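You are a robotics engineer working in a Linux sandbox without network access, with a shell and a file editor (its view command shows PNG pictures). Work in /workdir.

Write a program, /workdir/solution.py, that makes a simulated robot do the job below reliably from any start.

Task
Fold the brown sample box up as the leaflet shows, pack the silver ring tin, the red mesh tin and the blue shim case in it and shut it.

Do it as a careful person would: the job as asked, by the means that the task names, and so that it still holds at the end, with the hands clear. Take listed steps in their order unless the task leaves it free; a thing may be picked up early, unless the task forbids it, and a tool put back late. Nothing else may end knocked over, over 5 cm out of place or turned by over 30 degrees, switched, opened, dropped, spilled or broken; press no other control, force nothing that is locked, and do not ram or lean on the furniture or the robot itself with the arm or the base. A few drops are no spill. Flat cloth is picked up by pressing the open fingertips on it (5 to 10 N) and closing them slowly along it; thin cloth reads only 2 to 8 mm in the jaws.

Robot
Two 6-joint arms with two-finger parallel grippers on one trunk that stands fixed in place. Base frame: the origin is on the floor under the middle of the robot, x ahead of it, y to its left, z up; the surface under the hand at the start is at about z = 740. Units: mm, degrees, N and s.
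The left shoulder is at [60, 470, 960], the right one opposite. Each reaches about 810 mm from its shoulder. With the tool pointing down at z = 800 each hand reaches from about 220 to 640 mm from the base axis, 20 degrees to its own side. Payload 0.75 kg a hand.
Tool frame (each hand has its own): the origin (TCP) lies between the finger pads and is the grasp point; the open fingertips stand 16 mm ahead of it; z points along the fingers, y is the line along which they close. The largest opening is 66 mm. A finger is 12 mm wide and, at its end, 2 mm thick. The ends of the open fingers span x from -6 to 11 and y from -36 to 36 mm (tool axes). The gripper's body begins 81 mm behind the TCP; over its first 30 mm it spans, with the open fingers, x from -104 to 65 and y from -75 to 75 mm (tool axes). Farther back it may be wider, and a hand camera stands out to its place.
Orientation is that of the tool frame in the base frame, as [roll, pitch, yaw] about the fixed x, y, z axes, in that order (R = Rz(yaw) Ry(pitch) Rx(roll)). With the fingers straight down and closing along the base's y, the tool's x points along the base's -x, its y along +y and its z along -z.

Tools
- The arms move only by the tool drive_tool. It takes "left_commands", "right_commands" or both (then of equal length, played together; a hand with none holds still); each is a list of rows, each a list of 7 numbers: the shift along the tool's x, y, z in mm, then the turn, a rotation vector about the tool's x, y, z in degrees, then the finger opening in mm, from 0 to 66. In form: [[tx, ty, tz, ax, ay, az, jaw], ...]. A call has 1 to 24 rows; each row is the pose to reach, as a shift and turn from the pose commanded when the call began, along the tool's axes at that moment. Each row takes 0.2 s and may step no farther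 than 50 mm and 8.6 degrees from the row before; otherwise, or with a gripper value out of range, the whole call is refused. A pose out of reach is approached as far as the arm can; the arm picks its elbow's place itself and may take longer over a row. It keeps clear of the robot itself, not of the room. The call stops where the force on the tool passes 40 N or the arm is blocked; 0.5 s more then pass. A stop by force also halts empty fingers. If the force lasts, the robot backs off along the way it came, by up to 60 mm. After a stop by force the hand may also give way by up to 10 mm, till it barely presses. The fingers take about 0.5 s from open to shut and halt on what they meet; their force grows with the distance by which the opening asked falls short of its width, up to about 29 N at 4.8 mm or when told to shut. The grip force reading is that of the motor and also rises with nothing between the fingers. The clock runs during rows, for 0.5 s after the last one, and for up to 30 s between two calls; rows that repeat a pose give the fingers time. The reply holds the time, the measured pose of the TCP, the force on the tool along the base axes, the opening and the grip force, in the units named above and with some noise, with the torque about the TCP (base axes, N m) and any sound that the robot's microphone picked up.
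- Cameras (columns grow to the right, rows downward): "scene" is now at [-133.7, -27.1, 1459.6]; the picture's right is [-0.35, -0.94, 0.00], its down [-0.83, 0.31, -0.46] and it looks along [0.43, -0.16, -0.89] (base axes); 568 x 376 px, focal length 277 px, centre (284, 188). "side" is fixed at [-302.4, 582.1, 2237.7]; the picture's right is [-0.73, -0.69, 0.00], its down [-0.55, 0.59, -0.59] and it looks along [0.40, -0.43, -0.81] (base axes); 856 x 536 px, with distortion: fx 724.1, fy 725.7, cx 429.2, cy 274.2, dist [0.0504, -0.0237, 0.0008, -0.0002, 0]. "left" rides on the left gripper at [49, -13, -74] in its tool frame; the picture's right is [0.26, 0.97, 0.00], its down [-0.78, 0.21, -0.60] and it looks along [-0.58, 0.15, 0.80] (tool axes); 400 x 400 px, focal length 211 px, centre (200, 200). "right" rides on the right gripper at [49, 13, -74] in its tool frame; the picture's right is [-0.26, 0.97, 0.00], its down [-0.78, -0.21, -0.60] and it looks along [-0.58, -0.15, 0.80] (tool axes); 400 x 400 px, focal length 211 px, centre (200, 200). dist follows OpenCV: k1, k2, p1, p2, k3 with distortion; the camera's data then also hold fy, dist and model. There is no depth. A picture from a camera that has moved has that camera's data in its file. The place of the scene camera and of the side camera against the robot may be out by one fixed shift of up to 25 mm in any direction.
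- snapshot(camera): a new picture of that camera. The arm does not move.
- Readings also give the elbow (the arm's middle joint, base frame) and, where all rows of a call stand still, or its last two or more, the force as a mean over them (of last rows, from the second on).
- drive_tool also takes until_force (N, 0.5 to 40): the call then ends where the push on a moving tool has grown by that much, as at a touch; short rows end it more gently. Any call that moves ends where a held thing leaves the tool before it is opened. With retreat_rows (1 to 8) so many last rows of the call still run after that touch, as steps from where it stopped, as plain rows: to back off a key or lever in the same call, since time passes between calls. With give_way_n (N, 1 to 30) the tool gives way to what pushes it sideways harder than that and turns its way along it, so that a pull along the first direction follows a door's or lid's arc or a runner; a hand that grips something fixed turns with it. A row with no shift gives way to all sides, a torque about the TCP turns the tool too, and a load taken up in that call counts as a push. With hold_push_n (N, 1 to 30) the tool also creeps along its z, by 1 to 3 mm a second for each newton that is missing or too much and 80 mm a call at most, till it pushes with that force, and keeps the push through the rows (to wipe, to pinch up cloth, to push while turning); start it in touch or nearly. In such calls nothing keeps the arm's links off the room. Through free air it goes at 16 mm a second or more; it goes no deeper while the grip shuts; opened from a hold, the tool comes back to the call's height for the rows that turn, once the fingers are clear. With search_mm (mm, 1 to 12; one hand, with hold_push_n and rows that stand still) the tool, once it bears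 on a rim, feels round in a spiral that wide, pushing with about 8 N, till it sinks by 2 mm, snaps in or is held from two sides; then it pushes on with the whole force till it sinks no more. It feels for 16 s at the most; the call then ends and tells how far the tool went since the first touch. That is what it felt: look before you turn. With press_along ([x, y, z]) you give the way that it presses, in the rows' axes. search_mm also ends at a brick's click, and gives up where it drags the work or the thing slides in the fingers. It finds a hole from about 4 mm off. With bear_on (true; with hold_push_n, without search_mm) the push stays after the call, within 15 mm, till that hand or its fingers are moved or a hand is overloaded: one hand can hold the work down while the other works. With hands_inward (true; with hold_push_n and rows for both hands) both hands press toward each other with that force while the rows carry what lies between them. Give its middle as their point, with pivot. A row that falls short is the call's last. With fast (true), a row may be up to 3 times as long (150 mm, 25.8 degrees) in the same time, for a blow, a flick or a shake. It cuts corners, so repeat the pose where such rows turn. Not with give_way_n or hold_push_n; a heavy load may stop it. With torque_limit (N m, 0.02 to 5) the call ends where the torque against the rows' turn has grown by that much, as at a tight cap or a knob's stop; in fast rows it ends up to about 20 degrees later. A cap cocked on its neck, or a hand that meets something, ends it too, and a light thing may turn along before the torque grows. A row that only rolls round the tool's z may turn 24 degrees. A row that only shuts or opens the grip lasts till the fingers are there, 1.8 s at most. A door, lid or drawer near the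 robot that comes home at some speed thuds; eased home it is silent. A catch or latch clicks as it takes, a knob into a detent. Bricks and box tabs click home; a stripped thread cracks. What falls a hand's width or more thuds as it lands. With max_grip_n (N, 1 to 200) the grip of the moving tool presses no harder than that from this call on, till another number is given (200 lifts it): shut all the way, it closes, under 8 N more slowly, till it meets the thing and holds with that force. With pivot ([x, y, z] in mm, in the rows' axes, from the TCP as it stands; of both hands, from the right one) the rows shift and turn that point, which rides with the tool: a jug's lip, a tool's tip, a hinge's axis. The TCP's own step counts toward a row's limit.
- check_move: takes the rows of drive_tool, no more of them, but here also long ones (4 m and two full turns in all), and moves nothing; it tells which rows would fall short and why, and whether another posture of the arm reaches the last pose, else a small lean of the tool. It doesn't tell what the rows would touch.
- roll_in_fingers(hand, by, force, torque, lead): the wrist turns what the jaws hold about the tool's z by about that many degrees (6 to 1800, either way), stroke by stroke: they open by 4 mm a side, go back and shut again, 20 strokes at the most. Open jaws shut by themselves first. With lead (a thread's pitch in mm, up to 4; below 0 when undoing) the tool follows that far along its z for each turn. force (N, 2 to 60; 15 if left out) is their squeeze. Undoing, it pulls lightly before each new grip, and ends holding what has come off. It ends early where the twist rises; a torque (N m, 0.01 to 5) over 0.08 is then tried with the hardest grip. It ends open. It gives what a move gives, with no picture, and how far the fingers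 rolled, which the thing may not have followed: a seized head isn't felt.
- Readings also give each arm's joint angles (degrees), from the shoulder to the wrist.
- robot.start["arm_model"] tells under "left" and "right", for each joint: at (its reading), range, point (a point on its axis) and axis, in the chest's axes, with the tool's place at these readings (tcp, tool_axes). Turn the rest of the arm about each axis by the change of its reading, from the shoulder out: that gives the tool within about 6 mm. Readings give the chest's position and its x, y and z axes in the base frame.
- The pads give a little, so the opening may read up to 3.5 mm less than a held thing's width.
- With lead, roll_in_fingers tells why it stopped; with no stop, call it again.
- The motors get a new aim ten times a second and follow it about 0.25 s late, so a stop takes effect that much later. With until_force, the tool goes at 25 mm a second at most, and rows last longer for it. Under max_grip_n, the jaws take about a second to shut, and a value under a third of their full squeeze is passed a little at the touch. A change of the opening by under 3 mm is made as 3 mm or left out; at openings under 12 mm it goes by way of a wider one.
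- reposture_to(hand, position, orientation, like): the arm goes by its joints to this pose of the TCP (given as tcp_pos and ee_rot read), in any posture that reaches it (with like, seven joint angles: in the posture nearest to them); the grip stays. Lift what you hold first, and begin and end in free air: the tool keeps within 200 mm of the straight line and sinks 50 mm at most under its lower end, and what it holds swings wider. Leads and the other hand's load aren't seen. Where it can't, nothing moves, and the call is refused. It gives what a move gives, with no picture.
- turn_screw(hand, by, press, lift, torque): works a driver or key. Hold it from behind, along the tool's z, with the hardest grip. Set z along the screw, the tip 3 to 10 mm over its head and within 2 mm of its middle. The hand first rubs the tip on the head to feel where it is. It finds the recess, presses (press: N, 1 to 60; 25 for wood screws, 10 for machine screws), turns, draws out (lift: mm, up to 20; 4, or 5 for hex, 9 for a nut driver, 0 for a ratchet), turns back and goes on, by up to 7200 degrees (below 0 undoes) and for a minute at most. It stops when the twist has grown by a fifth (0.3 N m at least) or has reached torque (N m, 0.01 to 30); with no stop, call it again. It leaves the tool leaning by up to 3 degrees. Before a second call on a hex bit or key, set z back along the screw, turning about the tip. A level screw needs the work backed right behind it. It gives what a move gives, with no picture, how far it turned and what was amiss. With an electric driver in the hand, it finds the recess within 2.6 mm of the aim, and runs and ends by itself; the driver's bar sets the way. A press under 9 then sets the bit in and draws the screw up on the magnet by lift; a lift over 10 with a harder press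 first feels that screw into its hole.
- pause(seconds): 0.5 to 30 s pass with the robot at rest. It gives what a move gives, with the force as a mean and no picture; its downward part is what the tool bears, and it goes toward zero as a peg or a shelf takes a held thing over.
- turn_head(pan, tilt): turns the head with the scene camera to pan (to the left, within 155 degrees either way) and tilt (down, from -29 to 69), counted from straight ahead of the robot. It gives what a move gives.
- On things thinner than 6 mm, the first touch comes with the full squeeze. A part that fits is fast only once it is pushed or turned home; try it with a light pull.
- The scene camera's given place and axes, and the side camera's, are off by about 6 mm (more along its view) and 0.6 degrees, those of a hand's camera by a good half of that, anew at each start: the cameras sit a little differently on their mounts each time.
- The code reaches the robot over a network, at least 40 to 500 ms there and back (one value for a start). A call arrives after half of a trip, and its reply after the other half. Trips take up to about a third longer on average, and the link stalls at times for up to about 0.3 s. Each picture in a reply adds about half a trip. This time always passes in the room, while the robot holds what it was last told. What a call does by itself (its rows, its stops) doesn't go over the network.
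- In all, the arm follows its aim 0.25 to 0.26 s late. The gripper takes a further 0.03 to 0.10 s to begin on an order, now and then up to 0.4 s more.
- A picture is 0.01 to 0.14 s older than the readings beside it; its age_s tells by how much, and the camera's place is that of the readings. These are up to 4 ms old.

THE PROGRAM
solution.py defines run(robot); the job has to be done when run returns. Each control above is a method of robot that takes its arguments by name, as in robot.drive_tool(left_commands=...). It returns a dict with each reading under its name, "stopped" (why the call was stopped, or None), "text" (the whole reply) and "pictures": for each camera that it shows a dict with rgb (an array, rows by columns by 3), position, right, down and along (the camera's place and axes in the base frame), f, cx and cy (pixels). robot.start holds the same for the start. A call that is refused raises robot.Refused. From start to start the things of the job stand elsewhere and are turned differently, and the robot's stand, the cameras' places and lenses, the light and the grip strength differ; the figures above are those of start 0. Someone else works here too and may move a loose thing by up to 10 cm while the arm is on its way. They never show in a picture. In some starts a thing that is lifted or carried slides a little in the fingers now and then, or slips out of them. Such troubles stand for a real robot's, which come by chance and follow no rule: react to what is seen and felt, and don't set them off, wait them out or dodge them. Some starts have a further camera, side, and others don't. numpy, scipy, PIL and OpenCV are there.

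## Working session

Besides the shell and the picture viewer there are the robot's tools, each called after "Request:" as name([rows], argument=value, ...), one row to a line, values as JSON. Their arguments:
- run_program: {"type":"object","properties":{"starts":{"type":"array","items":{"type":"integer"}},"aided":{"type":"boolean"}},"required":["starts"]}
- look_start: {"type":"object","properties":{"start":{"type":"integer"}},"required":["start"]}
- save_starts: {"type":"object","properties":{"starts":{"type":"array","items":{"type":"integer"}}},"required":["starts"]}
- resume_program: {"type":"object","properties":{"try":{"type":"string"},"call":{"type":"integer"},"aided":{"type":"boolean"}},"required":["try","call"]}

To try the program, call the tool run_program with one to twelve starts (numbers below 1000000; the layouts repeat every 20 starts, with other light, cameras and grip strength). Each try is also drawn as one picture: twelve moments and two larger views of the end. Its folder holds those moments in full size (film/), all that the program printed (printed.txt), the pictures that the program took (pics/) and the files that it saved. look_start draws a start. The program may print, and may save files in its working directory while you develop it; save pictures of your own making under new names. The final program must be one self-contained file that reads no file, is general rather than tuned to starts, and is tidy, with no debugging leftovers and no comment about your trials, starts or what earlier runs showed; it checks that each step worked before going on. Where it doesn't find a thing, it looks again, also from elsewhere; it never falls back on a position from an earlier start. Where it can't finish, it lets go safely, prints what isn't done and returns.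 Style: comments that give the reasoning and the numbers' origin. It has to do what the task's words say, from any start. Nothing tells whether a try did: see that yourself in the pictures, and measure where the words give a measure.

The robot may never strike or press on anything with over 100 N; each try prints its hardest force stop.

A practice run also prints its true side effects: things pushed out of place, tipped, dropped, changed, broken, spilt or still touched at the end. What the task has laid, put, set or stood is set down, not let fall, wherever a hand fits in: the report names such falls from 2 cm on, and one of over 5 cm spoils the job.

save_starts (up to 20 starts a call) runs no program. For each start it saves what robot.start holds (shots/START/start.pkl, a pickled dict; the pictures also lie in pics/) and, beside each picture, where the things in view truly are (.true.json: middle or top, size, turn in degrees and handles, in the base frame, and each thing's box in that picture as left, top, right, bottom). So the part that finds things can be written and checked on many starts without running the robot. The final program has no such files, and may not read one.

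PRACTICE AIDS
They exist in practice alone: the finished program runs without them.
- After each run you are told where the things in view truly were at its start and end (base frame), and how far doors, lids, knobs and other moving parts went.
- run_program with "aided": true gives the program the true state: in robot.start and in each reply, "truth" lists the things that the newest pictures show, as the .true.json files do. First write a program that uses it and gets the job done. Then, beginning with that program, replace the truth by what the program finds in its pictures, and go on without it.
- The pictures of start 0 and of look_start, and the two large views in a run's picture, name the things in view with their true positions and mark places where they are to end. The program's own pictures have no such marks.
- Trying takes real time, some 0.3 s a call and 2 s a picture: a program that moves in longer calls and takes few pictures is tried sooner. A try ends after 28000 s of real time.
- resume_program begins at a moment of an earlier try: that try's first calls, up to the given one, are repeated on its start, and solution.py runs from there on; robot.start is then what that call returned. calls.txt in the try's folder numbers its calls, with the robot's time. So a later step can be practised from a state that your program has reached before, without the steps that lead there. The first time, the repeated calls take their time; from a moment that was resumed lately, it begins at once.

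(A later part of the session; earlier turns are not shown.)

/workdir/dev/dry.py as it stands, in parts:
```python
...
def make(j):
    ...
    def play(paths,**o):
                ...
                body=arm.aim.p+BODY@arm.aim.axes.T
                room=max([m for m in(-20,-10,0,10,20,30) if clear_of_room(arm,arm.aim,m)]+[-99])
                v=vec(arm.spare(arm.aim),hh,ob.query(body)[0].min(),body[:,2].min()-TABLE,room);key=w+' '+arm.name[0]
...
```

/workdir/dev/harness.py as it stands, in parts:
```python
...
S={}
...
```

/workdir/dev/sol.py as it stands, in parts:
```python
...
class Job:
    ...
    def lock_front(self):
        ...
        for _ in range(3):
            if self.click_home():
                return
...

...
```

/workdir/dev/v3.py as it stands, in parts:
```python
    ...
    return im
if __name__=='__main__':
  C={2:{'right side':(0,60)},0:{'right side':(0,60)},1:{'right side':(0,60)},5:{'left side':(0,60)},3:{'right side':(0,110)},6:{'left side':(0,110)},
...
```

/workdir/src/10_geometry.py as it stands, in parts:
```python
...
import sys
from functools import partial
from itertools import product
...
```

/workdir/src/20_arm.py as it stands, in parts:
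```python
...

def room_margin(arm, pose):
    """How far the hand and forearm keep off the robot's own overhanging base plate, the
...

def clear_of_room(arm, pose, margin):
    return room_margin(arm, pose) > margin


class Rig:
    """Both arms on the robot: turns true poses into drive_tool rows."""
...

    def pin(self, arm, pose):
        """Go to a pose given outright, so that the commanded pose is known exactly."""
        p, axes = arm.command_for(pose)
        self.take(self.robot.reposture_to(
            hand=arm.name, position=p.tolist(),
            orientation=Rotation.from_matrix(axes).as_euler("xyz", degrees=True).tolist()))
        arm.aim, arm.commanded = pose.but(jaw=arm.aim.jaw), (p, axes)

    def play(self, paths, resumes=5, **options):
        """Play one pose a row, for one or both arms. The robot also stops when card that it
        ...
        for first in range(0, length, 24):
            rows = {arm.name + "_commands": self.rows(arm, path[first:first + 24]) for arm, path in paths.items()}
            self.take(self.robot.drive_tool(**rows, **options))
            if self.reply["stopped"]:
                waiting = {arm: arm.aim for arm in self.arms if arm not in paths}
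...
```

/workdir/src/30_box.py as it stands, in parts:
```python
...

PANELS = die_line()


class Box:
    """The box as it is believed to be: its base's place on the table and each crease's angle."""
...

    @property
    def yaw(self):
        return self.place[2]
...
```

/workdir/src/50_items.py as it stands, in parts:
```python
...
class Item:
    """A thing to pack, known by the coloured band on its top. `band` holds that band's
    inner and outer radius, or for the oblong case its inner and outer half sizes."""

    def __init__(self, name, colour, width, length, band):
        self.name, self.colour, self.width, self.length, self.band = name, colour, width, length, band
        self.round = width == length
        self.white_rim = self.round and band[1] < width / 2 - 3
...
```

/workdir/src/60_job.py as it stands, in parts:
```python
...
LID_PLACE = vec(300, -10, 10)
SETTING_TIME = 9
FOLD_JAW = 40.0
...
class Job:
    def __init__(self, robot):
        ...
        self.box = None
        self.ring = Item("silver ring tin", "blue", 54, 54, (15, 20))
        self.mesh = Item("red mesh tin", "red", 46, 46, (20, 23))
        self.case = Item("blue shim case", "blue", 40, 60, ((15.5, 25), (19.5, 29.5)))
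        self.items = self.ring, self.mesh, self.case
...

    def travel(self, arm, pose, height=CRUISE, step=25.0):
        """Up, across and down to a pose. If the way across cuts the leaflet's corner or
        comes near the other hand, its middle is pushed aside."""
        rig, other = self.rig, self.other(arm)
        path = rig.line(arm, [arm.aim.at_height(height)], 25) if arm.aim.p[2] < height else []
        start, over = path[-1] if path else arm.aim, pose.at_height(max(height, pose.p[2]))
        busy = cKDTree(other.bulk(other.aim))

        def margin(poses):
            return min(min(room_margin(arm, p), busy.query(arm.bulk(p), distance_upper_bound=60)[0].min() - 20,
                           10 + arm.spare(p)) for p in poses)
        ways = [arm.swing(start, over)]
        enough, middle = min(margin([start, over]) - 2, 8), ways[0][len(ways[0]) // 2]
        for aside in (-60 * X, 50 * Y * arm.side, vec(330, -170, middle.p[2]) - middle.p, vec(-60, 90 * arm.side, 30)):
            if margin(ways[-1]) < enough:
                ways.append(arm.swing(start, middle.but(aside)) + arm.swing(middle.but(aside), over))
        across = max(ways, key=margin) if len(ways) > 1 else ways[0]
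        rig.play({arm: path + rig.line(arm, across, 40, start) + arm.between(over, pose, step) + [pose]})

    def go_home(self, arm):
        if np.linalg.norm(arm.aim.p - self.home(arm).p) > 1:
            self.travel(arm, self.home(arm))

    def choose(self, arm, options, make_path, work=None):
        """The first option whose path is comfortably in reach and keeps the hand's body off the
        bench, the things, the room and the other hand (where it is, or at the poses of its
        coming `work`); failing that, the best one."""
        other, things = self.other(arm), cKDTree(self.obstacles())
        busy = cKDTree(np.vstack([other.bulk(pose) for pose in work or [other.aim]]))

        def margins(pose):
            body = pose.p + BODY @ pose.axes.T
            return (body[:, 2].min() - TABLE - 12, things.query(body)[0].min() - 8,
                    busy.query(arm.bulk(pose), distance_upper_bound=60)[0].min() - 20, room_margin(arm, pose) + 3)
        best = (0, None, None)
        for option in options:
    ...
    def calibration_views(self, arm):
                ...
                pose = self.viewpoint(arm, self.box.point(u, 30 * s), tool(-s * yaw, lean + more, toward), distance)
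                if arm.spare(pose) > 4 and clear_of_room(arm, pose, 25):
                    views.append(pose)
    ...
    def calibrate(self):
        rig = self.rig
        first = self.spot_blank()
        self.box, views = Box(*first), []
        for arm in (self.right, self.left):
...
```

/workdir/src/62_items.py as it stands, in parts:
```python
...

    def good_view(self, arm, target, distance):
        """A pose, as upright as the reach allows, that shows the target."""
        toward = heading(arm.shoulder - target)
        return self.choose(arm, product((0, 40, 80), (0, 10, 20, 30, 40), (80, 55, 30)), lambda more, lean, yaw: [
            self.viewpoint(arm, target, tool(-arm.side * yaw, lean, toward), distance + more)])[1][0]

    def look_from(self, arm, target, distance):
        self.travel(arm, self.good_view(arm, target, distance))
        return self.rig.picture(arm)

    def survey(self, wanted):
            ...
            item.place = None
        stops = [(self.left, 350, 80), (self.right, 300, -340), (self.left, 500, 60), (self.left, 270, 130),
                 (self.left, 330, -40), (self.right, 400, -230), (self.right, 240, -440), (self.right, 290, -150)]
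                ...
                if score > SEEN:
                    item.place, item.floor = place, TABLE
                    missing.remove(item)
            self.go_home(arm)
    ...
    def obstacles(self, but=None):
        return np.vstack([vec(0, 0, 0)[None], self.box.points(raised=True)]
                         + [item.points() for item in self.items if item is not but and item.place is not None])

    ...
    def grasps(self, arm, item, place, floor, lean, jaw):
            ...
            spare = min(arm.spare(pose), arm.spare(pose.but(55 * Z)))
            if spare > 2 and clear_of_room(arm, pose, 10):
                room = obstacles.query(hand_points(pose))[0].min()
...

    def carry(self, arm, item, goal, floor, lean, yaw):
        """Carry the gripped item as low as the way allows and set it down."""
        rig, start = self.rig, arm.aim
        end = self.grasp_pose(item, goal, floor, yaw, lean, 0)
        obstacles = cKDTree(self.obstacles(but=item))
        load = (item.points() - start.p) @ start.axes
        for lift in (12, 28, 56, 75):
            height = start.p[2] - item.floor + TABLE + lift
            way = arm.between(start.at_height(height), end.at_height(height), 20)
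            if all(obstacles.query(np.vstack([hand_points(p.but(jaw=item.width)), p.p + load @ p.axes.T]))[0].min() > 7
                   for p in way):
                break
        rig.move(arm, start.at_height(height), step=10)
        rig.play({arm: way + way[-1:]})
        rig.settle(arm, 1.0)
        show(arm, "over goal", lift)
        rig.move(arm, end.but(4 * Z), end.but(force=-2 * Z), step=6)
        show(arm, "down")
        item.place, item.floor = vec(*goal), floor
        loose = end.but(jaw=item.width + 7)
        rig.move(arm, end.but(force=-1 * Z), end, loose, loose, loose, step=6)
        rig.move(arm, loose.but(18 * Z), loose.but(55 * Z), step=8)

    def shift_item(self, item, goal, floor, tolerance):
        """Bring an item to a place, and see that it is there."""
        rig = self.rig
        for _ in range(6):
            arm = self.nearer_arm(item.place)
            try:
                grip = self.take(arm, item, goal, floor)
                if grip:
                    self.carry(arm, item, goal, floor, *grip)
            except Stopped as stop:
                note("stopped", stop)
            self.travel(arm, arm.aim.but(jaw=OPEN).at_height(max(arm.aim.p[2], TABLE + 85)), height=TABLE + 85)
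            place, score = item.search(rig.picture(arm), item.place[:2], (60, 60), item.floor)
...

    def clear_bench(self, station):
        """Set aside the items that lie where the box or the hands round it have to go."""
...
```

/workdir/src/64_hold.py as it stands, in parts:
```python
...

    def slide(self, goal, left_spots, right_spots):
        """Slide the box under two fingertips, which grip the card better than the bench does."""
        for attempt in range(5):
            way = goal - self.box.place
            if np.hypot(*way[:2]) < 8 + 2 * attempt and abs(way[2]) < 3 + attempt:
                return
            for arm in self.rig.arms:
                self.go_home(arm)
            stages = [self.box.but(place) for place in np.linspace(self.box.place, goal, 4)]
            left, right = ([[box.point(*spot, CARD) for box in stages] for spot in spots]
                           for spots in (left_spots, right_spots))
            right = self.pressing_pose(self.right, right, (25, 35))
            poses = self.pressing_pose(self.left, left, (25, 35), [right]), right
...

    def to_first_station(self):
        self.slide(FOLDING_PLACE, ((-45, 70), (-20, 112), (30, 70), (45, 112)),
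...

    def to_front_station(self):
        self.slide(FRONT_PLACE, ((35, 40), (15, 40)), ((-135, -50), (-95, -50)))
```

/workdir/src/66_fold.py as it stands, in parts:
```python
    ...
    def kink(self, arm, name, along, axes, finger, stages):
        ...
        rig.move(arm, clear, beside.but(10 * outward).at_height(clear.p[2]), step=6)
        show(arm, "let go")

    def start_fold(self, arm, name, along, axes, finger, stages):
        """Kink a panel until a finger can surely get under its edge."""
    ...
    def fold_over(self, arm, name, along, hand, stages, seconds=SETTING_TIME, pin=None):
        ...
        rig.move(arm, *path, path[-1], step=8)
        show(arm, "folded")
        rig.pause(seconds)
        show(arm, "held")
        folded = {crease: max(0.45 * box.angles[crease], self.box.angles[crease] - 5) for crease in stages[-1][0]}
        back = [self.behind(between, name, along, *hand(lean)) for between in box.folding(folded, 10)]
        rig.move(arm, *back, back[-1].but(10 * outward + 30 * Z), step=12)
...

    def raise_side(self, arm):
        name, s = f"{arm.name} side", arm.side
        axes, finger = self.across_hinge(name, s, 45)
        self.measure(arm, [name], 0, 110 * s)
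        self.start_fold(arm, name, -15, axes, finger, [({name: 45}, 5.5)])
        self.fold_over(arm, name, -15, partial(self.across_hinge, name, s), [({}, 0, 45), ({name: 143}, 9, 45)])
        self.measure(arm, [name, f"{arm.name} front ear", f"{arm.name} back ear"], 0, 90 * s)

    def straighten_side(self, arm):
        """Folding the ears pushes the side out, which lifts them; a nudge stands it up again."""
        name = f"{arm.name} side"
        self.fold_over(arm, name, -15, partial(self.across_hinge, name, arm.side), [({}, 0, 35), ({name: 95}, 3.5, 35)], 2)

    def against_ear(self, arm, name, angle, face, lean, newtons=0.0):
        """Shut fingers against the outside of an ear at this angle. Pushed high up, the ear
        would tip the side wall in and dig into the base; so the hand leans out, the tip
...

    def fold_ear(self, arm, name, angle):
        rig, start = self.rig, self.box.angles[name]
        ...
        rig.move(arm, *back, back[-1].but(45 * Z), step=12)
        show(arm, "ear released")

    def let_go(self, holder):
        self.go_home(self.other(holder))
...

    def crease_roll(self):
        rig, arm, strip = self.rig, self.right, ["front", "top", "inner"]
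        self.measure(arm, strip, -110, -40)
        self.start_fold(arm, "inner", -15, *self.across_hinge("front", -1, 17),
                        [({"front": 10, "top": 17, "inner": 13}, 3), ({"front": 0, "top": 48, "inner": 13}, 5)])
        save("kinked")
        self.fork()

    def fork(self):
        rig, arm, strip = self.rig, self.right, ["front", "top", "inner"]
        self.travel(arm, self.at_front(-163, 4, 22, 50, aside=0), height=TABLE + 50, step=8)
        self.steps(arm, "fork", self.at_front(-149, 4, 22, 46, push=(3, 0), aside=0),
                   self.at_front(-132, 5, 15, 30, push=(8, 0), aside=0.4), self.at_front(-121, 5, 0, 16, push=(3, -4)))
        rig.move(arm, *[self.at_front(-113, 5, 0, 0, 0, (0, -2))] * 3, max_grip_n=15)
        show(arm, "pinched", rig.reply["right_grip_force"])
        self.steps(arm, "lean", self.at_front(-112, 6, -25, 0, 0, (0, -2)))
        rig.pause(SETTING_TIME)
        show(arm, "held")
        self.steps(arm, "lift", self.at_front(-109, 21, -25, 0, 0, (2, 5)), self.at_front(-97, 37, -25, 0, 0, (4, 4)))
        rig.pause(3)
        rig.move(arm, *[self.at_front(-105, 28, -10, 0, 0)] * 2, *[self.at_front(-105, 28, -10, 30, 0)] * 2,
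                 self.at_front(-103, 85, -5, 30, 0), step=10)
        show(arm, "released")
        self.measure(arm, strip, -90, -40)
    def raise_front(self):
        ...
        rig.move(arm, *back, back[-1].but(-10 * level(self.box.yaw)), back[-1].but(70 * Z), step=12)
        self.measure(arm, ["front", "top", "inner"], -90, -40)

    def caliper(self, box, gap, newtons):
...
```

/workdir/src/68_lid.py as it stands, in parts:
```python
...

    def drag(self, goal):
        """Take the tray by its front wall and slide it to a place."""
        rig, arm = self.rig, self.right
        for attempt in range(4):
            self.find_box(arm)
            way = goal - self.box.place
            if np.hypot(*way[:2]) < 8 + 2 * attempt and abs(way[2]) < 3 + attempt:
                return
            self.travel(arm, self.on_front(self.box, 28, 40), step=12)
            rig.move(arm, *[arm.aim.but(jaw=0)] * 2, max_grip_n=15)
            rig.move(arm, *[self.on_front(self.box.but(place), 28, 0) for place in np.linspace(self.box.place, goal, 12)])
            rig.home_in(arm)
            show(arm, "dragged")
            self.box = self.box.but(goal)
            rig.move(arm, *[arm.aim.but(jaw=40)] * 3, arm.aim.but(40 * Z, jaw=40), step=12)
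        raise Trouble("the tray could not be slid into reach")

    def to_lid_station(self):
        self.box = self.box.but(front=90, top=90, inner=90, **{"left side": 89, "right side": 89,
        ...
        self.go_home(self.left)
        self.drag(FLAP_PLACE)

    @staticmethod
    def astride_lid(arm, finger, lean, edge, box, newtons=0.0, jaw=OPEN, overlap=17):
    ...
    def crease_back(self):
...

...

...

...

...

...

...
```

```bash
cd /workdir && python3 - <<'EOF'
import re
def sub(path, old, new, count=1):
    s=open(path).read()
    assert s.count(old)>=1, (path, old[:60])
    assert count!=1 or s.count(old)==1, (path, 'multiple', old[:60])
    open(path,'w').write(s.replace(old,new))
open('dev/ed.py','w').write('''def sub(path, old, new, count=1):
    path='/workdir/src/'+path if '/' not in path else path
    s=open(path).read()
    assert s.count(old)>=1, (path, old[:60])
    assert count!=1 or s.count(old)==1, (path, 'multiple', old[:60])
    open(path,'w').write(s.replace(old,new))
def method(path, name, new):
    """replace a whole method/function (with decorator) by new text"""
    import re
    path='/workdir/src/'+path if '/' not in path else path
    L=open(path).read().split('\\n')
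    idx=[i for i,l in enumerate(L) if re.match(r'(    )?def '+name+r'\\(',l)]
    assert len(idx)==1,(name,idx)
    i=idx[0];ind=len(L[i])-len(L[i].lstrip());k=i+1
    while k<len(L) and (not L[k].strip() or len(L[k])-len(L[k].lstrip())>ind): k+=1
    while not L[k-1].strip(): k-=1
    if L[i-1].strip().startswith('@'): i-=1
    new=new.strip('\\n').split('\\n') if new.strip() else []
    if not new and k<len(L) and not L[k].strip(): k+=1
    open(path,'w').write('\\n'.join(L[:i]+new+L[k:]))
''')
import sys;sys.path.insert(0,'dev')
from ed import *

# ---- rig: refusals
sub('20_arm.py','''            rows = {arm.name + "_commands": self.rows(arm, path[first:first + 24]) for arm, path in paths.items()}
            self.take(self.robot.drive_tool(**rows, **options))
''','''            before = {arm: dict(vars(arm)) for arm in paths}
            rows = {arm.name + "_commands": self.rows(arm, path[first:first + 24]) for arm, path in paths.items()}
            try:
                self.take(self.robot.drive_tool(**rows, **options))
            except self.robot.Refused as refusal:
                for arm, state in before.items():
                    vars(arm).update(state)
                raise Trouble(f"the robot refused a move: {refusal}") from refusal
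''')

sub('30_box.py','''    @property
    def yaw(self):''','''    def sprung(self, held):
        """The box after creases have been held at these angles: they give 11 degrees
        elastically and keep two thirds of the rest."""
        return self.but(**{name: max(self.angles[name], 0.66 * (angle - 11)) for name, angle in held.items()})

    def near(self, place, mm, degrees):
        return np.hypot(*(place - self.place)[:2]) < mm and abs(place[2] - self.yaw) < degrees

    def lies_at(self, point):
        """Whether there is flat card at this point of the bench."""
        points = self.points()
        return np.hypot(*(points[points[:, 2] < TABLE + 5, :2] - point[:2]).T).min() < 6

    @property
    def yaw(self):''')
sub('30_box.py','''PANELS = die_line()
''','''PANELS = die_line()
# The creases once the front wall is locked over the front ears.
TRAY = {"front": 90, "top": 90, "inner": 90, "left side": 89, "right side": 89, "left front ear": 90, "right front ear": 90}
''')

method('60_job.py','travel','''
    def travel(self, arm, pose, height=CRUISE, step=25.0):
        """Up, across and down to a pose. If that way comes near the box, the room or the
        other hand, it is taken higher or its middle is pushed aside."""
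        other = self.other(arm)
        busy, things = cKDTree(other.bulk(other.aim)), cKDTree(self.obstacles())

        def crowding(p):
            bulk = arm.bulk(p)
            return max(0, 8 - min(room_margin(bulk), clearance(busy, bulk) - 20, clearance(things, bulk) - 12,
                                  10 + arm.spare(p))) ** 2
        best = (np.inf, None)
        for detour, (aside, more) in enumerate(product(range(5), (0, 45, 90))):
            start, over = (p if p.p[2] >= height + more else p.at_height(height + more) for p in (arm.aim, pose))
            across = arm.swing(start, over)
            if aside:
                middle = across[len(across) // 2]
                middle = middle.but((-60 * X, 50 * Y * arm.side, vec(330, -170, middle.p[2]) - middle.p,
                                     vec(-60, 90 * arm.side, 30))[aside - 1])
                across = arm.swing(start, middle) + arm.swing(middle, over)
            up = arm.between(arm.aim, start, 25) if start is not arm.aim else []
            down = arm.between(over, pose, step)
            # Near its ends a way may have to be tight, so only what lies between them is weighed.
            cost = 25 * detour + sum(map(crowding, up[1:] + across + arm.between(over, pose, 25)[:-2]))
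            best = min(best, (cost, up + self.rig.line(arm, across, 40, start) + down), key=lambda b: b[0])
            if best[0] <= 25 * (detour + 1):
                break
        if detour: note("travel", sys._getframe(1).f_code.co_name, detour, best[0])
        self.rig.play({arm: best[1] + [pose]})
''')
method('20_arm.py','room_margin','''
def clearance(tree, points):
    return tree.query(points, distance_upper_bound=60)[0].min()


def room_margin(points):
    """How far these points keep off the robot's own overhanging base plate, the higher
    cart at the bench's left end, the wall, and the corner where the leaflet leans."""
    x, y, z = points.T
    plate = np.maximum(x - 178, z - 845)
    cart = np.max([243 - y, z - 815, 285 - x], 0)
    foot = x - 0.3 * (z - TABLE)
    leaflet = np.max([y + 290, 0.9 * (y + 540 - 0.5 * foot), 405 - foot, z - 1005], 0)
    return np.min([plate, cart, leaflet, 740 - x])
''')
s=open('src/20_arm.py').read()
s=s.replace('''def clear_of_room(arm, pose, margin):
    return room_margin(arm, pose) > margin


''','')
open('src/20_arm.py','w').write(s)
sub('60_job.py','''            body = pose.p + BODY @ pose.axes.T
            return (body[:, 2].min() - TABLE - 12, things.query(body)[0].min() - 8,
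                    busy.query(arm.bulk(pose), distance_upper_bound=60)[0].min() - 20, room_margin(arm, pose) + 3)
''','''            body, bulk = pose.p + BODY @ pose.axes.T, arm.bulk(pose)
            return (body[:, 2].min() - TABLE - 12, clearance(things, body) - 8, clearance(busy, bulk) - 20,
                    room_margin(bulk) + 3)
''')
sub('60_job.py','clear_of_room(arm, pose, 25)','room_margin(arm.bulk(pose)) > 25')
sub('62_items.py','clear_of_room(arm, pose, 10)','room_margin(arm.bulk(pose)) > 10')
sub('dev/dry.py','room=max([m for m in(-20,-10,0,10,20,30) if clear_of_room(arm,arm.aim,m)]+[-99])','room=room_margin(arm.bulk(arm.aim))')
sub('60_job.py','''    def choose(self''','''    def back_off(self):
        """Ease off, let go, draw the fingers back the way they point and go home."""
        for arm in (self.right, self.left):
            if arm.aim.p[2] < CRUISE + 50:
                loose = arm.aim.but(jaw=min(arm.opening + 12, OPEN), force=NO_FORCE)
                back = max((loose.but(-50 * loose.axes[:, 2]), loose.but(50 * Z)), key=lambda p: min(arm.spare(p), 0))
                with suppress(Trouble):
                    self.rig.move(arm, arm.aim.but(force=NO_FORCE), loose, loose, loose, back, step=8)
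        for arm in (self.right, self.left):
            with suppress(Trouble):
                self.go_home(arm)
                self.rig.pin(arm, self.home(arm))

    def persist(self, step, *arguments, tries=4):
        """Do a step. Each step begins by looking, so after a mishap it can simply begin again."""
        for left in reversed(range(tries)):
            try:
                return step(*arguments)
            except Trouble as trouble:
                print(f"{step.__name__}: {trouble}")
                note("TROUBLE", step.__name__, trouble, ang())
                self.back_off()
                if not left:
                    raise

    def choose(self''')
sub('10_geometry.py','from functools import partial','from contextlib import suppress\nfrom functools import partial')
method('20_arm.py','pin','''
    def pin(self, arm, pose):
        """Go to a pose given outright, so that the commanded pose is known exactly."""
        p, axes = arm.command_for(pose)
        angles = Rotation.from_matrix(axes).as_euler("xyz", degrees=True)
        with suppress(self.robot.Refused):
            self.take(self.robot.reposture_to(hand=arm.name, position=p.tolist(), orientation=angles.tolist()))
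            arm.aim, arm.commanded = pose.but(jaw=arm.aim.jaw), (p, axes)
''')

# ---- items
method('62_items.py','good_view','''
    def good_view(self, arm, target, distance):
        """A pose, as upright as the reach allows, that shows the target."""
        toward, things = heading(arm.shoulder - target), cKDTree(self.obstacles())

        def view(more, lean, yaw):
            pose = self.viewpoint(arm, target, tool(-arm.side * yaw, lean, toward), distance + more)
            return [pose] if clearance(things, finger_points(pose)) > 25 else None
        return self.choose(arm, product((0, 40, 80), (0, 10, 20, 30, 40), (80, 55, 30)), view)[1][0]
''')
sub('62_items.py','''                    item.place, item.floor = place, TABLE
''','''                    item.place, item.floor = place, TABLE + CARD * self.box.lies_at(place)
''')
sub('62_items.py','''        stops = [(self.left, 350, 80),''','''        stops = [(self.left, 350, 80),''')
method('62_items.py','holds','')
method('62_items.py','carry','''
    def carry(self, arm, item, goal, floor, lean, yaw):
        """Carry the gripped item as low as the way allows and set it down."""
        rig, start = self.rig, arm.aim
        end = self.grasp_pose(item, goal, floor, yaw, lean, 0)
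        obstacles = cKDTree(self.obstacles(but=item))
        load = (item.points() - start.p) @ start.axes
        for lift in (12, 28, 55, 75):
            height = start.p[2] - item.floor + TABLE + lift
            way = arm.between(start.at_height(height), end.at_height(height), 20)
            if all(clearance(obstacles, np.vstack([hand_points(p.but(jaw=item.width)), p.p + load @ p.axes.T])) > 7
                   for p in way):
                break
        try:
            rig.move(arm, start.at_height(height), step=10, resumes=0)
            rig.play({arm: way + way[-1:]}, resumes=0)
        finally:
            # If it slips out, it has to be sought under the hand.
            hand = arm.true_pose()
            item.place = vec(*hand.tip()[:2], item.place[2] + heading(hand.axes[:, 1]) - heading(start.axes[:, 1]))
            item.floor = TABLE + CARD * self.box.lies_at(item.place)
        rig.settle(arm, 1.0)
        show(arm, "over goal", lift)
        if lift > 50:
            # The soft arm comes to rest on a wall that is in the way, long before it could crush it.
            rig.move(arm, *[end.but(28 * Z)] * 2, step=6, resumes=0)
            if arm.true_pose().p[2] > arm.aim.p[2] + 7:
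                raise Trouble(f"the {item.name} met something on its way down")
        rig.move(arm, end.but(4 * Z), end.but(force=-2 * Z), step=6, resumes=0)
        show(arm, "down")
        item.place, item.floor = vec(*goal), floor
        loose = end.but(jaw=item.width + 7)
        rig.move(arm, end.but(force=-1 * Z), end, loose, loose, loose, step=6)
        rig.move(arm, loose.but(18 * Z), loose.but(55 * Z), step=8)
''')
sub('62_items.py','''            arm = self.nearer_arm(item.place)
            try:''','''            arm = self.nearer_arm(item.place)
            self.go_home(self.other(arm))
            try:''')
method('62_items.py','clear_bench','''
    def clear_bench(self):
        """Set aside the items that lie where the box or the hands round it have to go."""
        self.survey(self.items)
        flat, tray = self.box, self.box.but(**TRAY, **{"left back ear": 90, "right back ear": 90})
        swept = np.vstack([box.but(place).points() for box, a, b in (
            (flat, flat.place, FOLDING_PLACE), (flat, FOLDING_PLACE, FRONT_PLACE), (tray, FRONT_PLACE, FLAP_PLACE),
            (tray, FLAP_PLACE, LID_PLACE)) for place in np.linspace(a, b, 6)[1:]])
        waiting = [item for item in self.items
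                   if gap(swept, item.points()) < 25 or (item.place[0] > 285 and item.place[1] > -270)]
        while waiting:
            free = [(item, spot) for item in waiting
                    for spot in (RIGHT_SIDINGS if self.nearer_arm(item.place) is self.right else LEFT_SIDINGS)
                    if gap(np.vstack([self.obstacles(but=item), flat.points()]), item.points(spot)) > 14]
            if not free:
                raise Trouble(f"there is no room to set the {waiting[0].name} aside")
            item, spot = min(free, key=lambda f: np.hypot(*(f[0].place - f[1])[:2]))
            self.shift_item(item, spot, TABLE, 15)
            waiting.remove(item)
        for arm in self.rig.arms:
            self.go_home(arm)

    def pack(self, item):
        self.go_home(self.other(self.nearer_arm(item.place)))
        self.measure(self.nearer_arm(item.place), {}, 10, 0, 240)
        self.shift_item(item, vec(*self.box.point(*item.berth)[:2], self.box.yaw), TABLE + CARD, 6)
''')
sub('60_job.py','SETTING_TIME = 9','''LEFT_SIDINGS = vec(255, 155, 0), vec(335, 160, 0)
RIGHT_SIDINGS = vec(290, -370, 0), vec(270, -440, 0)
SETTING_TIME = 9''')
sub('60_job.py','54, 54, (15, 20))','54, 54, (15, 20), (-13, 48))')
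sub('60_job.py','46, 46, (20, 23))','46, 46, (20, 23), (-16, -51))')
sub('60_job.py','((15.5, 25), (19.5, 29.5)))','((15.5, 25), (19.5, 29.5)), (30, -7))')
sub('50_items.py','''    inner and outer radius, or for the oblong case its inner and outer half sizes."""

    def __init__(self, name, colour, width, length, band):
        self.name, self.colour, self.width, self.length, self.band = name, colour, width, length, band
''','''    inner and outer radius, or for the oblong case its inner and outer half sizes;
    `berth` is its place in the box."""

    def __init__(self, name, colour, width, length, band, berth):
        self.name, self.colour, self.width, self.length = name, colour, width, length
        self.band, self.berth = band, berth
''')

# ---- hold / slide
sub('64_hold.py','''        for attempt in range(5):
            way = goal - self.box.place
            if np.hypot(*way[:2]) < 8 + 2 * attempt and abs(way[2]) < 3 + attempt:
                return
''','''        for mm, degrees in ((12, 4.5), (9, 3.5), (11, 4), (12, 4.5), (12, 4.5), (12, 4.5)):
            way = goal - self.box.place
            if self.box.near(goal, mm, degrees):
                return
''')
sub('64_hold.py','''for box in stages] for spot in spots]
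                           for spots''','''for box in stages]
                            for spot in spots if self.box.lies_at(self.box.point(*spot))]
                           for spots''')
sub('64_hold.py','''    def slide(self''','''    def gauge(self, picture, ranges):
        """Update the angles of some creases, each within its (low, high), from a picture."""
        expected, self.box = self.box, fit_angles(picture, self.box, ranges).but(self.box.place)
        true = truth_angles(); note("gauge", {k: (round(expected.angles[k]), round(self.box.angles[k]), true.get(k)) for k in ranges}, "BAD" if any(abs(self.box.angles[k] - true.get(k, self.box.angles[k])) > 7 for k in ranges) else "")
        if S.get("cheat"): self.box = self.box.but(**{k: true[k] for k in ranges if k in true})

    def measure(self, arm, ranges, u, v, distance=190):
        """Look at the box from over (u, v), and update its place and some of its angles."""
        believed = self.box.place
        for more in (0, 60, 110):
            picture = self.look_from(arm, self.box.point(u, v, 20), distance + more)
            found = self.locate(picture)
            if ranges:
                self.gauge(picture, ranges)
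                found = self.locate(picture)
            if found:
                break
        else:
            raise Trouble("the box is not to be seen")
        if not self.box.near(believed, 20, 8):
            raise Trouble("the box has moved")

    def slide(self''')

# ---- folding
sub('66_fold.py','''        show(arm, "let go")
''','''        show(arm, "let go")
        self.box = self.box.sprung(stages[-1][0])
''')
method('66_fold.py','start_fold','''
    def start_fold(self, arm, name, along, axes, finger, stages, ranges):
        """Kink a panel until a finger can surely get under its edge."""
        for tries_left in (3, 2, 1, 0):
            if self.box.on(name, PANELS[name].width)[2] > TABLE + 13:
                return
            if not tries_left:
                raise Trouble(f"the {name} did not come up")
            self.kink(arm, name, along, axes, finger, stages)
            self.gauge(self.rig.picture(arm), ranges)
''')
sub('66_fold.py','''        show(arm, "folded")
        rig.pause(seconds)''','''        show(arm, "folded")
        if pin:
            rig.home_in(arm)
            show(arm, "homed")
        rig.pause(seconds)''')
sub('66_fold.py','''        show(arm, "released")

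    def gauge''','''        show(arm, "released")
        self.box = self.box.sprung(stages[-1][0])

    def gauge''')
method('66_fold.py','gauge','')
method('66_fold.py','measure','')
method('66_fold.py','raise_side','''
    def raise_side(self, arm):
        name, s, holder = f"{arm.name} side", arm.side, self.other(arm)
        self.to_folding_place()
        self.hold(holder, [(-15, -25 * s)], 24, 6 * level(self.box.yaw + 90 * s))
        self.measure(arm, {name: (0, 100)}, 0, 110 * s)
        self.start_fold(arm, name, -15, *self.across_hinge(name, s, 45), [({name: 45}, 5.5)], {name: (0, 60)})
        self.fold_over(arm, name, -15, partial(self.across_hinge, name, s), [({}, 0, 45), ({name: 143}, 9, 45)])
        # The ears ride on the base meanwhile, which leaves them bent back a little.
        self.box = self.box.but(**{f"{arm.name} {end} ear": -8 for end in ("front", "back")})
        self.measure(arm, {name: (0, 110)}, 0, 90 * s)
        self.let_go(holder)
        if self.box.angles[name] < 68:
            raise Trouble(f"the {name} does not stand")
''')
sub('66_fold.py','''        show(arm, "ear released")
''','''        show(arm, "ear released")
        self.box = self.box.sprung({name: angle})
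''')
sub('66_fold.py','def fold_ear(self','def swing_ear(self')
method('66_fold.py','sides','')
method('66_fold.py','ears','''
    def fold_ear(self, arm, end):
        holder, name, side = self.other(arm), f"{arm.name} {end} ear", f"{arm.name} side"
        u, ranges = PANELS[name].hinge[0], {side: (50, 105), name: (-20, 115)}
        self.to_folding_place()
        self.hold(holder, [(-1.4 * u, -35 * arm.side)], 10)
        self.measure(arm, ranges, u, 80 * arm.side)
        if self.box.angles[name] < 75:
            self.swing_ear(arm, name, 138)
            self.measure(arm, ranges, u, 80 * arm.side)
        if end == "back" and self.box.angles[side] < 83:
            self.straighten_side(arm)
            self.measure(arm, {side: ranges[side]}, 0, 80 * arm.side)
        self.let_go(holder)
        if self.box.angles[name] < 72 or (end == "back" and self.box.angles[side] < 80):
            raise Trouble(f"the {name} does not stay in")
''')
sub('64_hold.py','def to_first_station','def to_folding_place')
sub('64_hold.py','def to_front_station','def to_front_place')
method('66_fold.py','steps','')
method('66_fold.py','crease_roll','''
    def fold_front(self):
        self.to_front_place()
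        self.hold_for_front()
        self.measure(self.right, {"front": (0, 90), "top": (0, 95)}, -70, -40)
        if self.box.angles["top"] < 40:
            self.start_fold(self.right, "inner", -15, *self.across_hinge("front", -1, 17),
                            [({"front": 10, "top": 17, "inner": 13}, 3), ({"front": 0, "top": 48, "inner": 13}, 5)],
                            {"front": (0, 15), "top": (0, 45)})
            save("kinked")
            self.crease_roll()
            save("creased")
        if self.box.angles["front"] < 42:
            self.raise_front()
            save("raised")
        self.lock_front()
        self.box = self.box.but(**TRAY)
        self.let_go(self.left)
''')
method('66_fold.py','fork','''
    def crease_roll(self):
        rig, arm = self.rig, self.right
        self.travel(arm, self.at_front(-163, 4, 22, 50, aside=0), height=TABLE + 50, step=8)
        rig.move(arm, self.at_front(-149, 4, 22, 46, push=(3, 0), aside=0),
                 self.at_front(-132, 5, 15, 30, push=(8, 0), aside=0.4), self.at_front(-121, 5, 0, 16, push=(3, -4)), step=4)
        show(arm, "forked")
        rig.move(arm, *[self.at_front(-113, 5, 0, 0, 0, (0, -2))] * 3, max_grip_n=15)
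        show(arm, "pinched", rig.reply["right_grip_force"])
        rig.move(arm, self.at_front(-112, 6, -25, 0, 0, (0, -2)), step=4)
        rig.pause(SETTING_TIME)
        show(arm, "held")
        rig.move(arm, self.at_front(-109, 21, -25, 0, 0, (2, 5)), self.at_front(-97, 37, -25, 0, 0, (4, 4)), step=4)
        rig.pause(3)
        show(arm, "lifted")
        rig.move(arm, *[self.at_front(-105, 28, -10, 0, 0)] * 2, *[self.at_front(-105, 28, -10, 30, 0)] * 2,
                 self.at_front(-103, 85, -5, 30, 0), step=10)
        show(arm, "released")
        self.box = self.box.but(front=25, top=54, inner=4)
        self.measure(arm, {"front": (0, 60), "top": (0, 90)}, -70, -40)
        if self.box.angles["top"] < 40:
            raise Trouble("the front wall's top did not take a crease")
''')
sub('66_fold.py','''        self.measure(arm, ["front", "top", "inner"], -90, -40)
''','''        self.box = self.box.sprung({"front": 90})
        self.measure(arm, {"front": (10, 90), "top": (30, 90)}, -70, -40)
        if self.box.angles["front"] < 40:
            raise Trouble("the front wall does not stay up")
''')

# ---- lid
method('68_lid.py','to_lid_station','')
method('68_lid.py','drag','''
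    def drag(self, goal):
        """Take the tray by its front wall and slide it to a place."""
        rig, arm = self.rig, self.right
        for mm, degrees in ((12, 4.5), (9, 3.5), (11, 4), (12, 4.5), (12, 4.5)):
            self.find_box(arm)
            if self.box.near(goal, mm, degrees):
                return
            self.travel(arm, self.on_front(self.box, 28, 34), step=12)
            rig.move(arm, *[arm.aim.but(jaw=0)] * 2, max_grip_n=15)
            rig.move(arm, *[self.on_front(self.box.but(place), 28, 0) for place in np.linspace(self.box.place, goal, 12)])
            rig.home_in(arm)
            show(arm, "dragged")
            self.box = self.box.but(goal)
            self.release_tray()
        raise Trouble("the tray could not be slid into reach")
''')
sub('68_lid.py','''        rig, arm, box = self.rig, self.left, self.box
        outward, ups = level(box.yaw + 90), box.but(back=6)''','''        self.drag(FLAP_PLACE)
        rig, arm, box = self.rig, self.left, self.box
        outward, ups = level(box.yaw + 90), box.but(back=6)''')
sub('68_lid.py','rig.picture(self.right);show','show')
sub('68_lid.py','rig.picture(arm);show','show')
sub('68_lid.py','''        self.box = box.but(back=12)
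''','''        self.go_home(self.right)
        self.box = box.but(back=12)
        self.measure(arm, {"back": (0, 50)}, 150, 60, 220)
        if self.box.angles["back"] < 7:
            raise Trouble("the lid does not stand off the bench")
''')
method('68_lid.py','fold_tab','''
    def fold_tab(self, arm, name, station, least, angle, alongs, spots):
        """Fold a wing or the flap to `angle`, and farther if it then rests under `least`."""
        holder, ranges = self.other(arm), {"back": (0, 27), name: (0, 120)}
        if not self.box.near(station, 12, 4.5):
            self.go_home(self.left)
            self.drag(station)
        for more in (0, 10, 20):
            self.go_home(holder)
            # With the lid pressed flat, the set of the back crease rocks the tray up.
            self.box = self.box.but(base=self.box.angles["back"], **{name: max(self.box.angles[name], 25)})
            along, hand, lean, pose = self.plan_tab(arm, name, alongs, spots)
            try:
                self.fold_over(arm, name, along, hand, [({}, 0, lean), ({name: angle + more}, 6, lean)],
                               pin=partial(self.press, holder, pose, 28, 6 * turn(Z, self.box.yaw) @ PANELS[name].way, 45))
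            finally:
                self.box = self.box.but(base=0)
            self.lift_off(holder)
            self.go_home(holder)
            self.measure(arm, ranges, *PANELS[name].hinge[:2])
            if self.box.angles[name] >= least:
                return
        raise Trouble(f"the {name} does not stay up")
''')
method('68_lid.py','fold_wing','''
    def fold_wing(self, arm):
        self.fold_tab(arm, f"{arm.name} wing", FLAP_PLACE if arm is self.left else LID_PLACE, 86, 152, (0,),
                      ((180, 5 * arm.side), (195, 0)))
''')
method('68_lid.py','fold_flap','''
    def fold_flap(self):
        self.fold_tab(self.left, "flap", FLAP_PLACE, 58, 114, (30, 10), ((185, -30), (175, -35)))
''')
sub('68_lid.py','''        self.box = box.but(back=52)
        self.measure(arm, ["back", "lid"], 70, 0, 240)
''','''        self.box = box.but(back=47)
        self.measure(arm, {"back": (5, 80)}, 70, 0, 240)
        if self.box.angles["back"] < 30:
            raise Trouble("the back wall does not stay up")
''')
sub('68_lid.py','''        rig, arm, box = self.rig, self.left, self.box
        outward, ups = level(box.yaw + 90), [box]''','''        self.drag(LID_PLACE)
        rig, arm, box = self.rig, self.left, self.box
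        outward, ups = level(box.yaw + 90), [box]''')
sub('68_lid.py','''(66, 104, 40, 22, 8.5, 3))
        tuck = through(astride, (66, 104, 40, 22, 8.5, 3), (72, 104, 40, 22, 8.5, 3), (78, 100, 40, 20, 8, 3))''','''(66, 104, 40, 22, 7, 3))
        tuck = through(astride, (66, 104, 40, 22, 7, 3), (72, 104, 40, 22, 7, 3), (78, 100, 40, 20, 6.5, 3))''')
sub('68_lid.py','stop.but(force=-(pose.force @ backward) * backward)','stop.but(force=-0.7 * (pose.force @ backward) * backward)')
sub('68_lid.py','stop.but(force=-max(pose.force @ backward, 0) * backward)','stop.but(force=-0.7 * (pose.force @ backward) * backward)')
sub('68_lid.py','''        rig, arm, holder, box = self.rig, self.left, self.right, self.box
        backward''','''        self.go_home(self.right)
        self.measure(self.left, {"back": (25, 90)}, 70, 0, 240)
        rig, arm, holder, box = self.rig, self.left, self.right, self.box
        backward''')
sub('68_lid.py','''        show(arm, "off")
''','''        show(arm, "off")
        self.box = box.but(back=88, lid=90, flap=88)
        self.go_home(holder)
        rig.pause(5)
        self.find_box(arm, 0)
        self.measure(arm, {"back": (60, 95), "lid": (30, 95)}, 0, 60, 220)
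        if self.box.angles["back"] + self.box.angles["lid"] < 172:
            raise Trouble("the lid does not stay shut")
        self.go_home(arm)
''')
open('src/69_main.py','w').write('''
    # ---- the whole job

    def steps(self):
        """The leaflet's steps in their order, each with what it achieves."""
        left, right = self.left, self.right
        return [("finding the box", self.calibrate), ("making room", self.clear_bench),
                ("the right side", self.raise_side, right), ("the left side", self.raise_side, left),
                *[(f"the {arm.name} {end} ear", self.fold_ear, arm, end) for end in ("front", "back") for arm in (left, right)],
                ("the front wall", self.fold_front), ("the back wall's crease", self.crease_back),
                ("the left wing", self.fold_wing, left), ("the flap", self.fold_flap), ("the right wing", self.fold_wing, right),
                ("the back wall", self.raise_back), *[(f"packing the {item.name}", self.pack, item) for item in self.items],
                ("shutting the lid", self.shut)]


def run(robot):
    job = Job(robot)
    steps = job.steps()
    for done, (_, step, *arguments) in enumerate(steps):
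        try:
            job.persist(step, *arguments)
        except Trouble:
            print("Not done:", ", ".join(name for name, *_ in steps[done:]))
            return
    print("The box is folded, packed and shut.")
''')
sub('60_job.py','''        rig = self.rig
        first = self.spot_blank()''','''        rig = self.rig
        self.get_ready()
        first = self.spot_blank()''')
sub('62_items.py','''        return np.vstack([vec(0, 0, 0)[None], self.box.points(raised=True)]
''','''        return np.vstack([vec(0, 0, 0)[None]] + ([self.box.points(raised=True)] if self.box else [])
''')
EOF
cat >> dev/harness.py <<'EOF'
def whole(robot,first=0,last=99,state=None,cheat=False,tries=4,at=None,extra=()):
    """steps first..last (inclusive) with retries; state_sNN.pkl is saved after step NN"""
    S['cheat']=cheat
    def stage(k):
        def f(j):
            name,step,*args=j.steps()[k];note('######',k,name);j.persist(step,*args,tries=tries)
        f.__name__=f's{k:02d}';return f
    play(robot,[stage(k) for k in range(first,min(last,17)+1)]+list(extra),state,at)
EOF
./build.sh; python3 -c "
import sys;sys.path.insert(0,'dev');import sol"; cat dev/t19.py dev/t7.py | head -40; ls shots | head -30
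```

```text
from dry import *
sol.note=print
j=state('runs/054_start0','raise_back');make(j);j.gauge=lambda p,n:None
j.box=j.box.but(flap=60);B=j.box
for f in (1,-1):
  for sw in (0,12,20,28):
    parts=j.shutting(f,sw)
    print(f,sw,'spare',[round(min(map(j.left.spare,p))) for p in parts],'room',[round(min(room_margin(j.left,x) for x in p)) for p in parts],'over',j.left.spare(parts[0][0].at_height(B.points()[:,2].max()+28)).round())
    W=np.vstack([j.left.bulk(p) for p in parts[3]+parts[4]])
    for lean in (15,25,35,45):
      o=[]
      for face in (0,180):
        s=j.backstop(lean,face);body=s.p+BODY@s.axes.T
        o.append((round(j.right.spare(s)),round(gap(W,j.right.bulk(s))),round(gap(body,B.but(back=89,lid=66).points()))))
      print('     stop',lean,o)
from dry import *
j=fresh();j.box=Box(*FOLDING_PLACE)
seq=iter([0,20,82,0,20,82])
def gauge(p,names):
    n=names[0]
    if 'side' in n: j.box.angles[n]=next(seq)
    else: j.box.angles[n]=85 if n in seen else 0;seen.add(n)
seen=set();j.gauge=gauge
j.sides();j.ears();report()
0
1
10
11
12
13
14
15
16
17
18
19
2
3
4
5
6
7
8
9
```

```bash
cd /workdir && python3 - <<'EOF'
import json,glob
f=glob.glob('shots/0/pics/*side*true.json')+glob.glob('shots/0/**/*.true.json',recursive=True);print(f)
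d=json.load(open(f[0]));print(type(d));print([ (t['name'],t.get('centre'),t.get('yaw')) for t in (d if isinstance(d,list) else d['things'])])
EOF
cat dev/t6.py dev/t5.py | head -60
```

```text
['shots/0/pics/000_side.true.json', 'shots/0/pics/000_side.true.json', 'shots/0/pics/000_scene.true.json', 'shots/0/pics/000_right.true.json', 'shots/0/pics/000_left.true.json']
<class 'dict'>
[('brown sample box', [336.0, -141.0, 741.0], -76.0), ('silver ring tin', [269.0, 116.0, 749.0], -93.0), ('brown sample box inside', None, -76.0), ('red mesh tin', [301.0, -361.0, 749.0], -104.0), ('blue shim case', [430.0, 79.0, 749.0], -66.0), ('brown sample box left back ear', [398.0, -10.0, 741.0], None), ('brown sample box left side', [310.0, -31.0, 741.0], None), ('brown sample box left lid wing', [486.0, 1.0, 741.0], None), ('brown sample box left front ear', [220.0, -53.0, 741.0], None), ('brown sample box back wall', [425.0, -120.0, 741.0], None), ('brown sample box right side', [363.0, -251.0, 741.0], None), ('brown sample box right back ear', [450.0, -230.0, 741.0], None), ('brown sample box lid', [508.0, -100.0, 741.0], None), ('brown sample box right front ear', [272.0, -273.0, 741.0], None), ('brown sample box front wall', [248.0, -162.0, 741.0], None), ('brown sample box wall top', [224.0, -168.0, 741.0], None)]
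from util import *
items=[Item('silver ring tin','blue',54,54,(15,20)),Item('red mesh tin','red',46,46,(20,23)),Item('blue shim case','blue',40,60,((15.5,25),(19.5,29.5)))]
for run in sorted(glob.glob('runs/013*')):
    for r in list(snaps(run,'calibrate'))[1::2]+list(snaps(run,'closeups')):
        if r['cam']=='scene': continue
        P=pic(r);t=time.time();o=''
        for it in items:
            p,s=it.search(P,(420,-130),(260,390));T=r['T'][it.name];e=p-vec(*T['centre'][:2],T['yaw']+90)
            o+=f' | {s:.2f} '+(str(e.round(1)) if np.hypot(*e[:2])<70 else 'x').ljust(22)
        print(r['file'][-8:-4],r['cam'][0],o,round(time.time()-t,1))
from util import *
runs=sorted(glob.glob('runs/013*'))
for run in runs:
    C=calls(run);j=state(run,'calibrate')
    for i,arm in enumerate(j.rig.arms):
        A=[];last=None
        for n,name,st,r,T in C:
            q,go,trim,cmd,aim=st[i]
            if name!='drive_tool' or (last is not None and np.allclose(q,last)): continue
            last=q;rd=arm.inverse(vec(*r[arm.name+'_tcp_pos']),Rotation.from_euler('xyz',r[arm.name+'_ee_rot'],degrees=True).as_matrix())
            A.append((rd-q,go,arm.weight_torque(q),np.linalg.norm(arm.forward(rd)[0]-arm.forward(q)[0])))
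        e,go,w=[np.array([a[k] for a in A]) for k in range(3)]
        co=np.array([np.linalg.lstsq(np.c_[go[:,k],np.ones(len(e))],e[:,k],rcond=None)[0] for k in range(6)])
        print(run[-7:],arm.name,'lag',-co[:,0],'bias',co[:,1],'rms',e.std(0),'tcp',np.mean([a[3] for a in A]).round(1))
# flex
J=[state(r,'calibrate') for r in runs]
from scipy.optimize import least_squares
def res(z):
    o=[];sol.FLEX=np.r_[0,z[:4],0]
    for k,j in enumerate(J):
        x=z[7+15*k:][:15]
        for arm,read,used,cam,cov in j.views:
            p=arm.true_pose(read,x[:12].reshape(2,6)[j.rig.arms.index(arm)]);m=arm.camera(p,arm.mount+np.r_[z[4:7]*(1,arm.side,1),0,0,0]);back=turn(Z,used[2]-x[14])
            pos=back@(m.position-vec(*x[12:14],0))+vec(*used[:2],0);W=np.linalg.inv(np.linalg.cholesky(cov+np.diag(vec(.5,.5,.5,.15,.15,.15)**2)))
            o.append(W@np.r_[pos-cam.position,to_rotvec(back@m.axes@cam.axes.T)])
        o.append(x[:12]/np.tile(vec(1.5,1.5,1.5,3,3,3),2))
    return np.r_[np.concatenate(o),z[4:7]/2]
z0=np.r_[.08,.12,.45,0,0,0,0,np.concatenate([np.r_[j.left.offset,j.right.offset,j.box.place] for j in J])]
s=least_squares(res,z0);print((res(z0)**2).sum(),2*s.cost,s.x[:7],np.sqrt(np.diag(np.linalg.inv(s.jac.T@s.jac)))[:7]);print(s.x[7:].reshape(-1,15))
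ims=[]
for run in runs:
    for r in snaps(run,'closeups'):
        P=pic(r);d=P.camera.axes@vec(0,-.4,1);c=P.camera.position+d*(758-P.camera.position[2])/d[2]
        ims.append(np.dstack([P.plan(P.rgb[...,k],c[:2],(50,50),.4,758)[0] for k in range(3)])[::-1,::-1])
sheet(ims,6)
```

```bash
cd /workdir && cat > dev/d1.py <<'EOF'
"""dry run of whole job over layouts"""
from dry import *
def layout(k):
    T={}
    for f in glob.glob(f'shots/{k}/pics/*.true.json'):
        for t in json.load(open(f))['things']: T[t['name']]=t
    return T
def setup(k):
    j=fresh();T=layout(k);b=T['brown sample box'];j.box=Box(*b['centre'][:2],b['yaw']+90)
    for it in j.items:
        t=T.get(it.name)
        it.place=vec(*t['centre'][:2],t['yaw']+90) if t else vec(290,-400,0)
        it.search=(lambda it:lambda p,c,h,f=0:(it.place.copy(),1.0))(it)
    j.survey=lambda w:None;j.gauge=lambda p,r:None
    old=j.rig.play
    def play(paths,**o):
        old(paths,**o);f=sys._getframe(2)
        if f.f_code.co_name=='take': f.f_locals['arm'].opening=f.f_locals['item'].width
        if f.f_code.co_name=='click_home': j.rig.clicks+=1
    j.rig.play=play
    for a in j.rig.arms: a.aim=j.home(a);a.joints=a.read=a.reading_for(a.aim);a.commanded=a.command_for(a.aim)
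    return j
if __name__=='__main__':
    a,b=map(int,sys.argv[1:3])
    sol.note=lambda *a:print('  ',*a) if a[0] in("choose","travel") and '-v' in sys.argv else None
    for k in [int(x) for x in sys.argv[3:] if x!='-v']:
        j=setup(k);t=time.time();print('LAYOUT',k,j.box.place,[i.place.round() for i in j.items])
        for name,step,*args in j.steps()[a:b+1]:
            if '-v' in sys.argv: print(name)
            try: step(*args)
            except Trouble as e: print('  FAIL',name,e);break
        print('  ->',[i.place.round() for i in j.items],round(time.time()-t));report()
EOF
python3 dev/d1.py 1 17 0 -v
```

```text
LAYOUT 0 [ 336. -141.   14.] [array([269., 116.,  -3.]), array([ 301., -361.,  -14.]), array([430.,  79.,  24.])]
making room
the right side
the left side
the left front ear
the right front ear
the left back ear
   choose swing_ear 2.5117548518294255 [32, 180]
the right back ear
   choose swing_ear 0.9843574351353053 [16, 180]
the front wall
   travel crease_roll 1 25
   travel raise_front 1 38.71221397133786
   travel lock_front 1 25Traceback (most recent call last):
  File "/workdir/dev/d1.py", line 30, in <module>
    try: step(*args)
         ~~~~^^^^^^^
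  File "/workdir/dev/sol.py", line 1644, in fold_front
    self.lock_front()
    ~~~~~~~~~~~~~~~^^
  File "/workdir/dev/sol.py", line 1718, in lock_front
    if self.click_home():
       ~~~~~~~~~~~~~~~^^
  File "/workdir/dev/sol.py", line 1725, in click_home
    rig, arm, heard = self.rig, self.right, self.rig.clicks
                                            ^^^^^^^^^^^^^^^
AttributeError: 'Rig' object has no attribute 'clicks'
```

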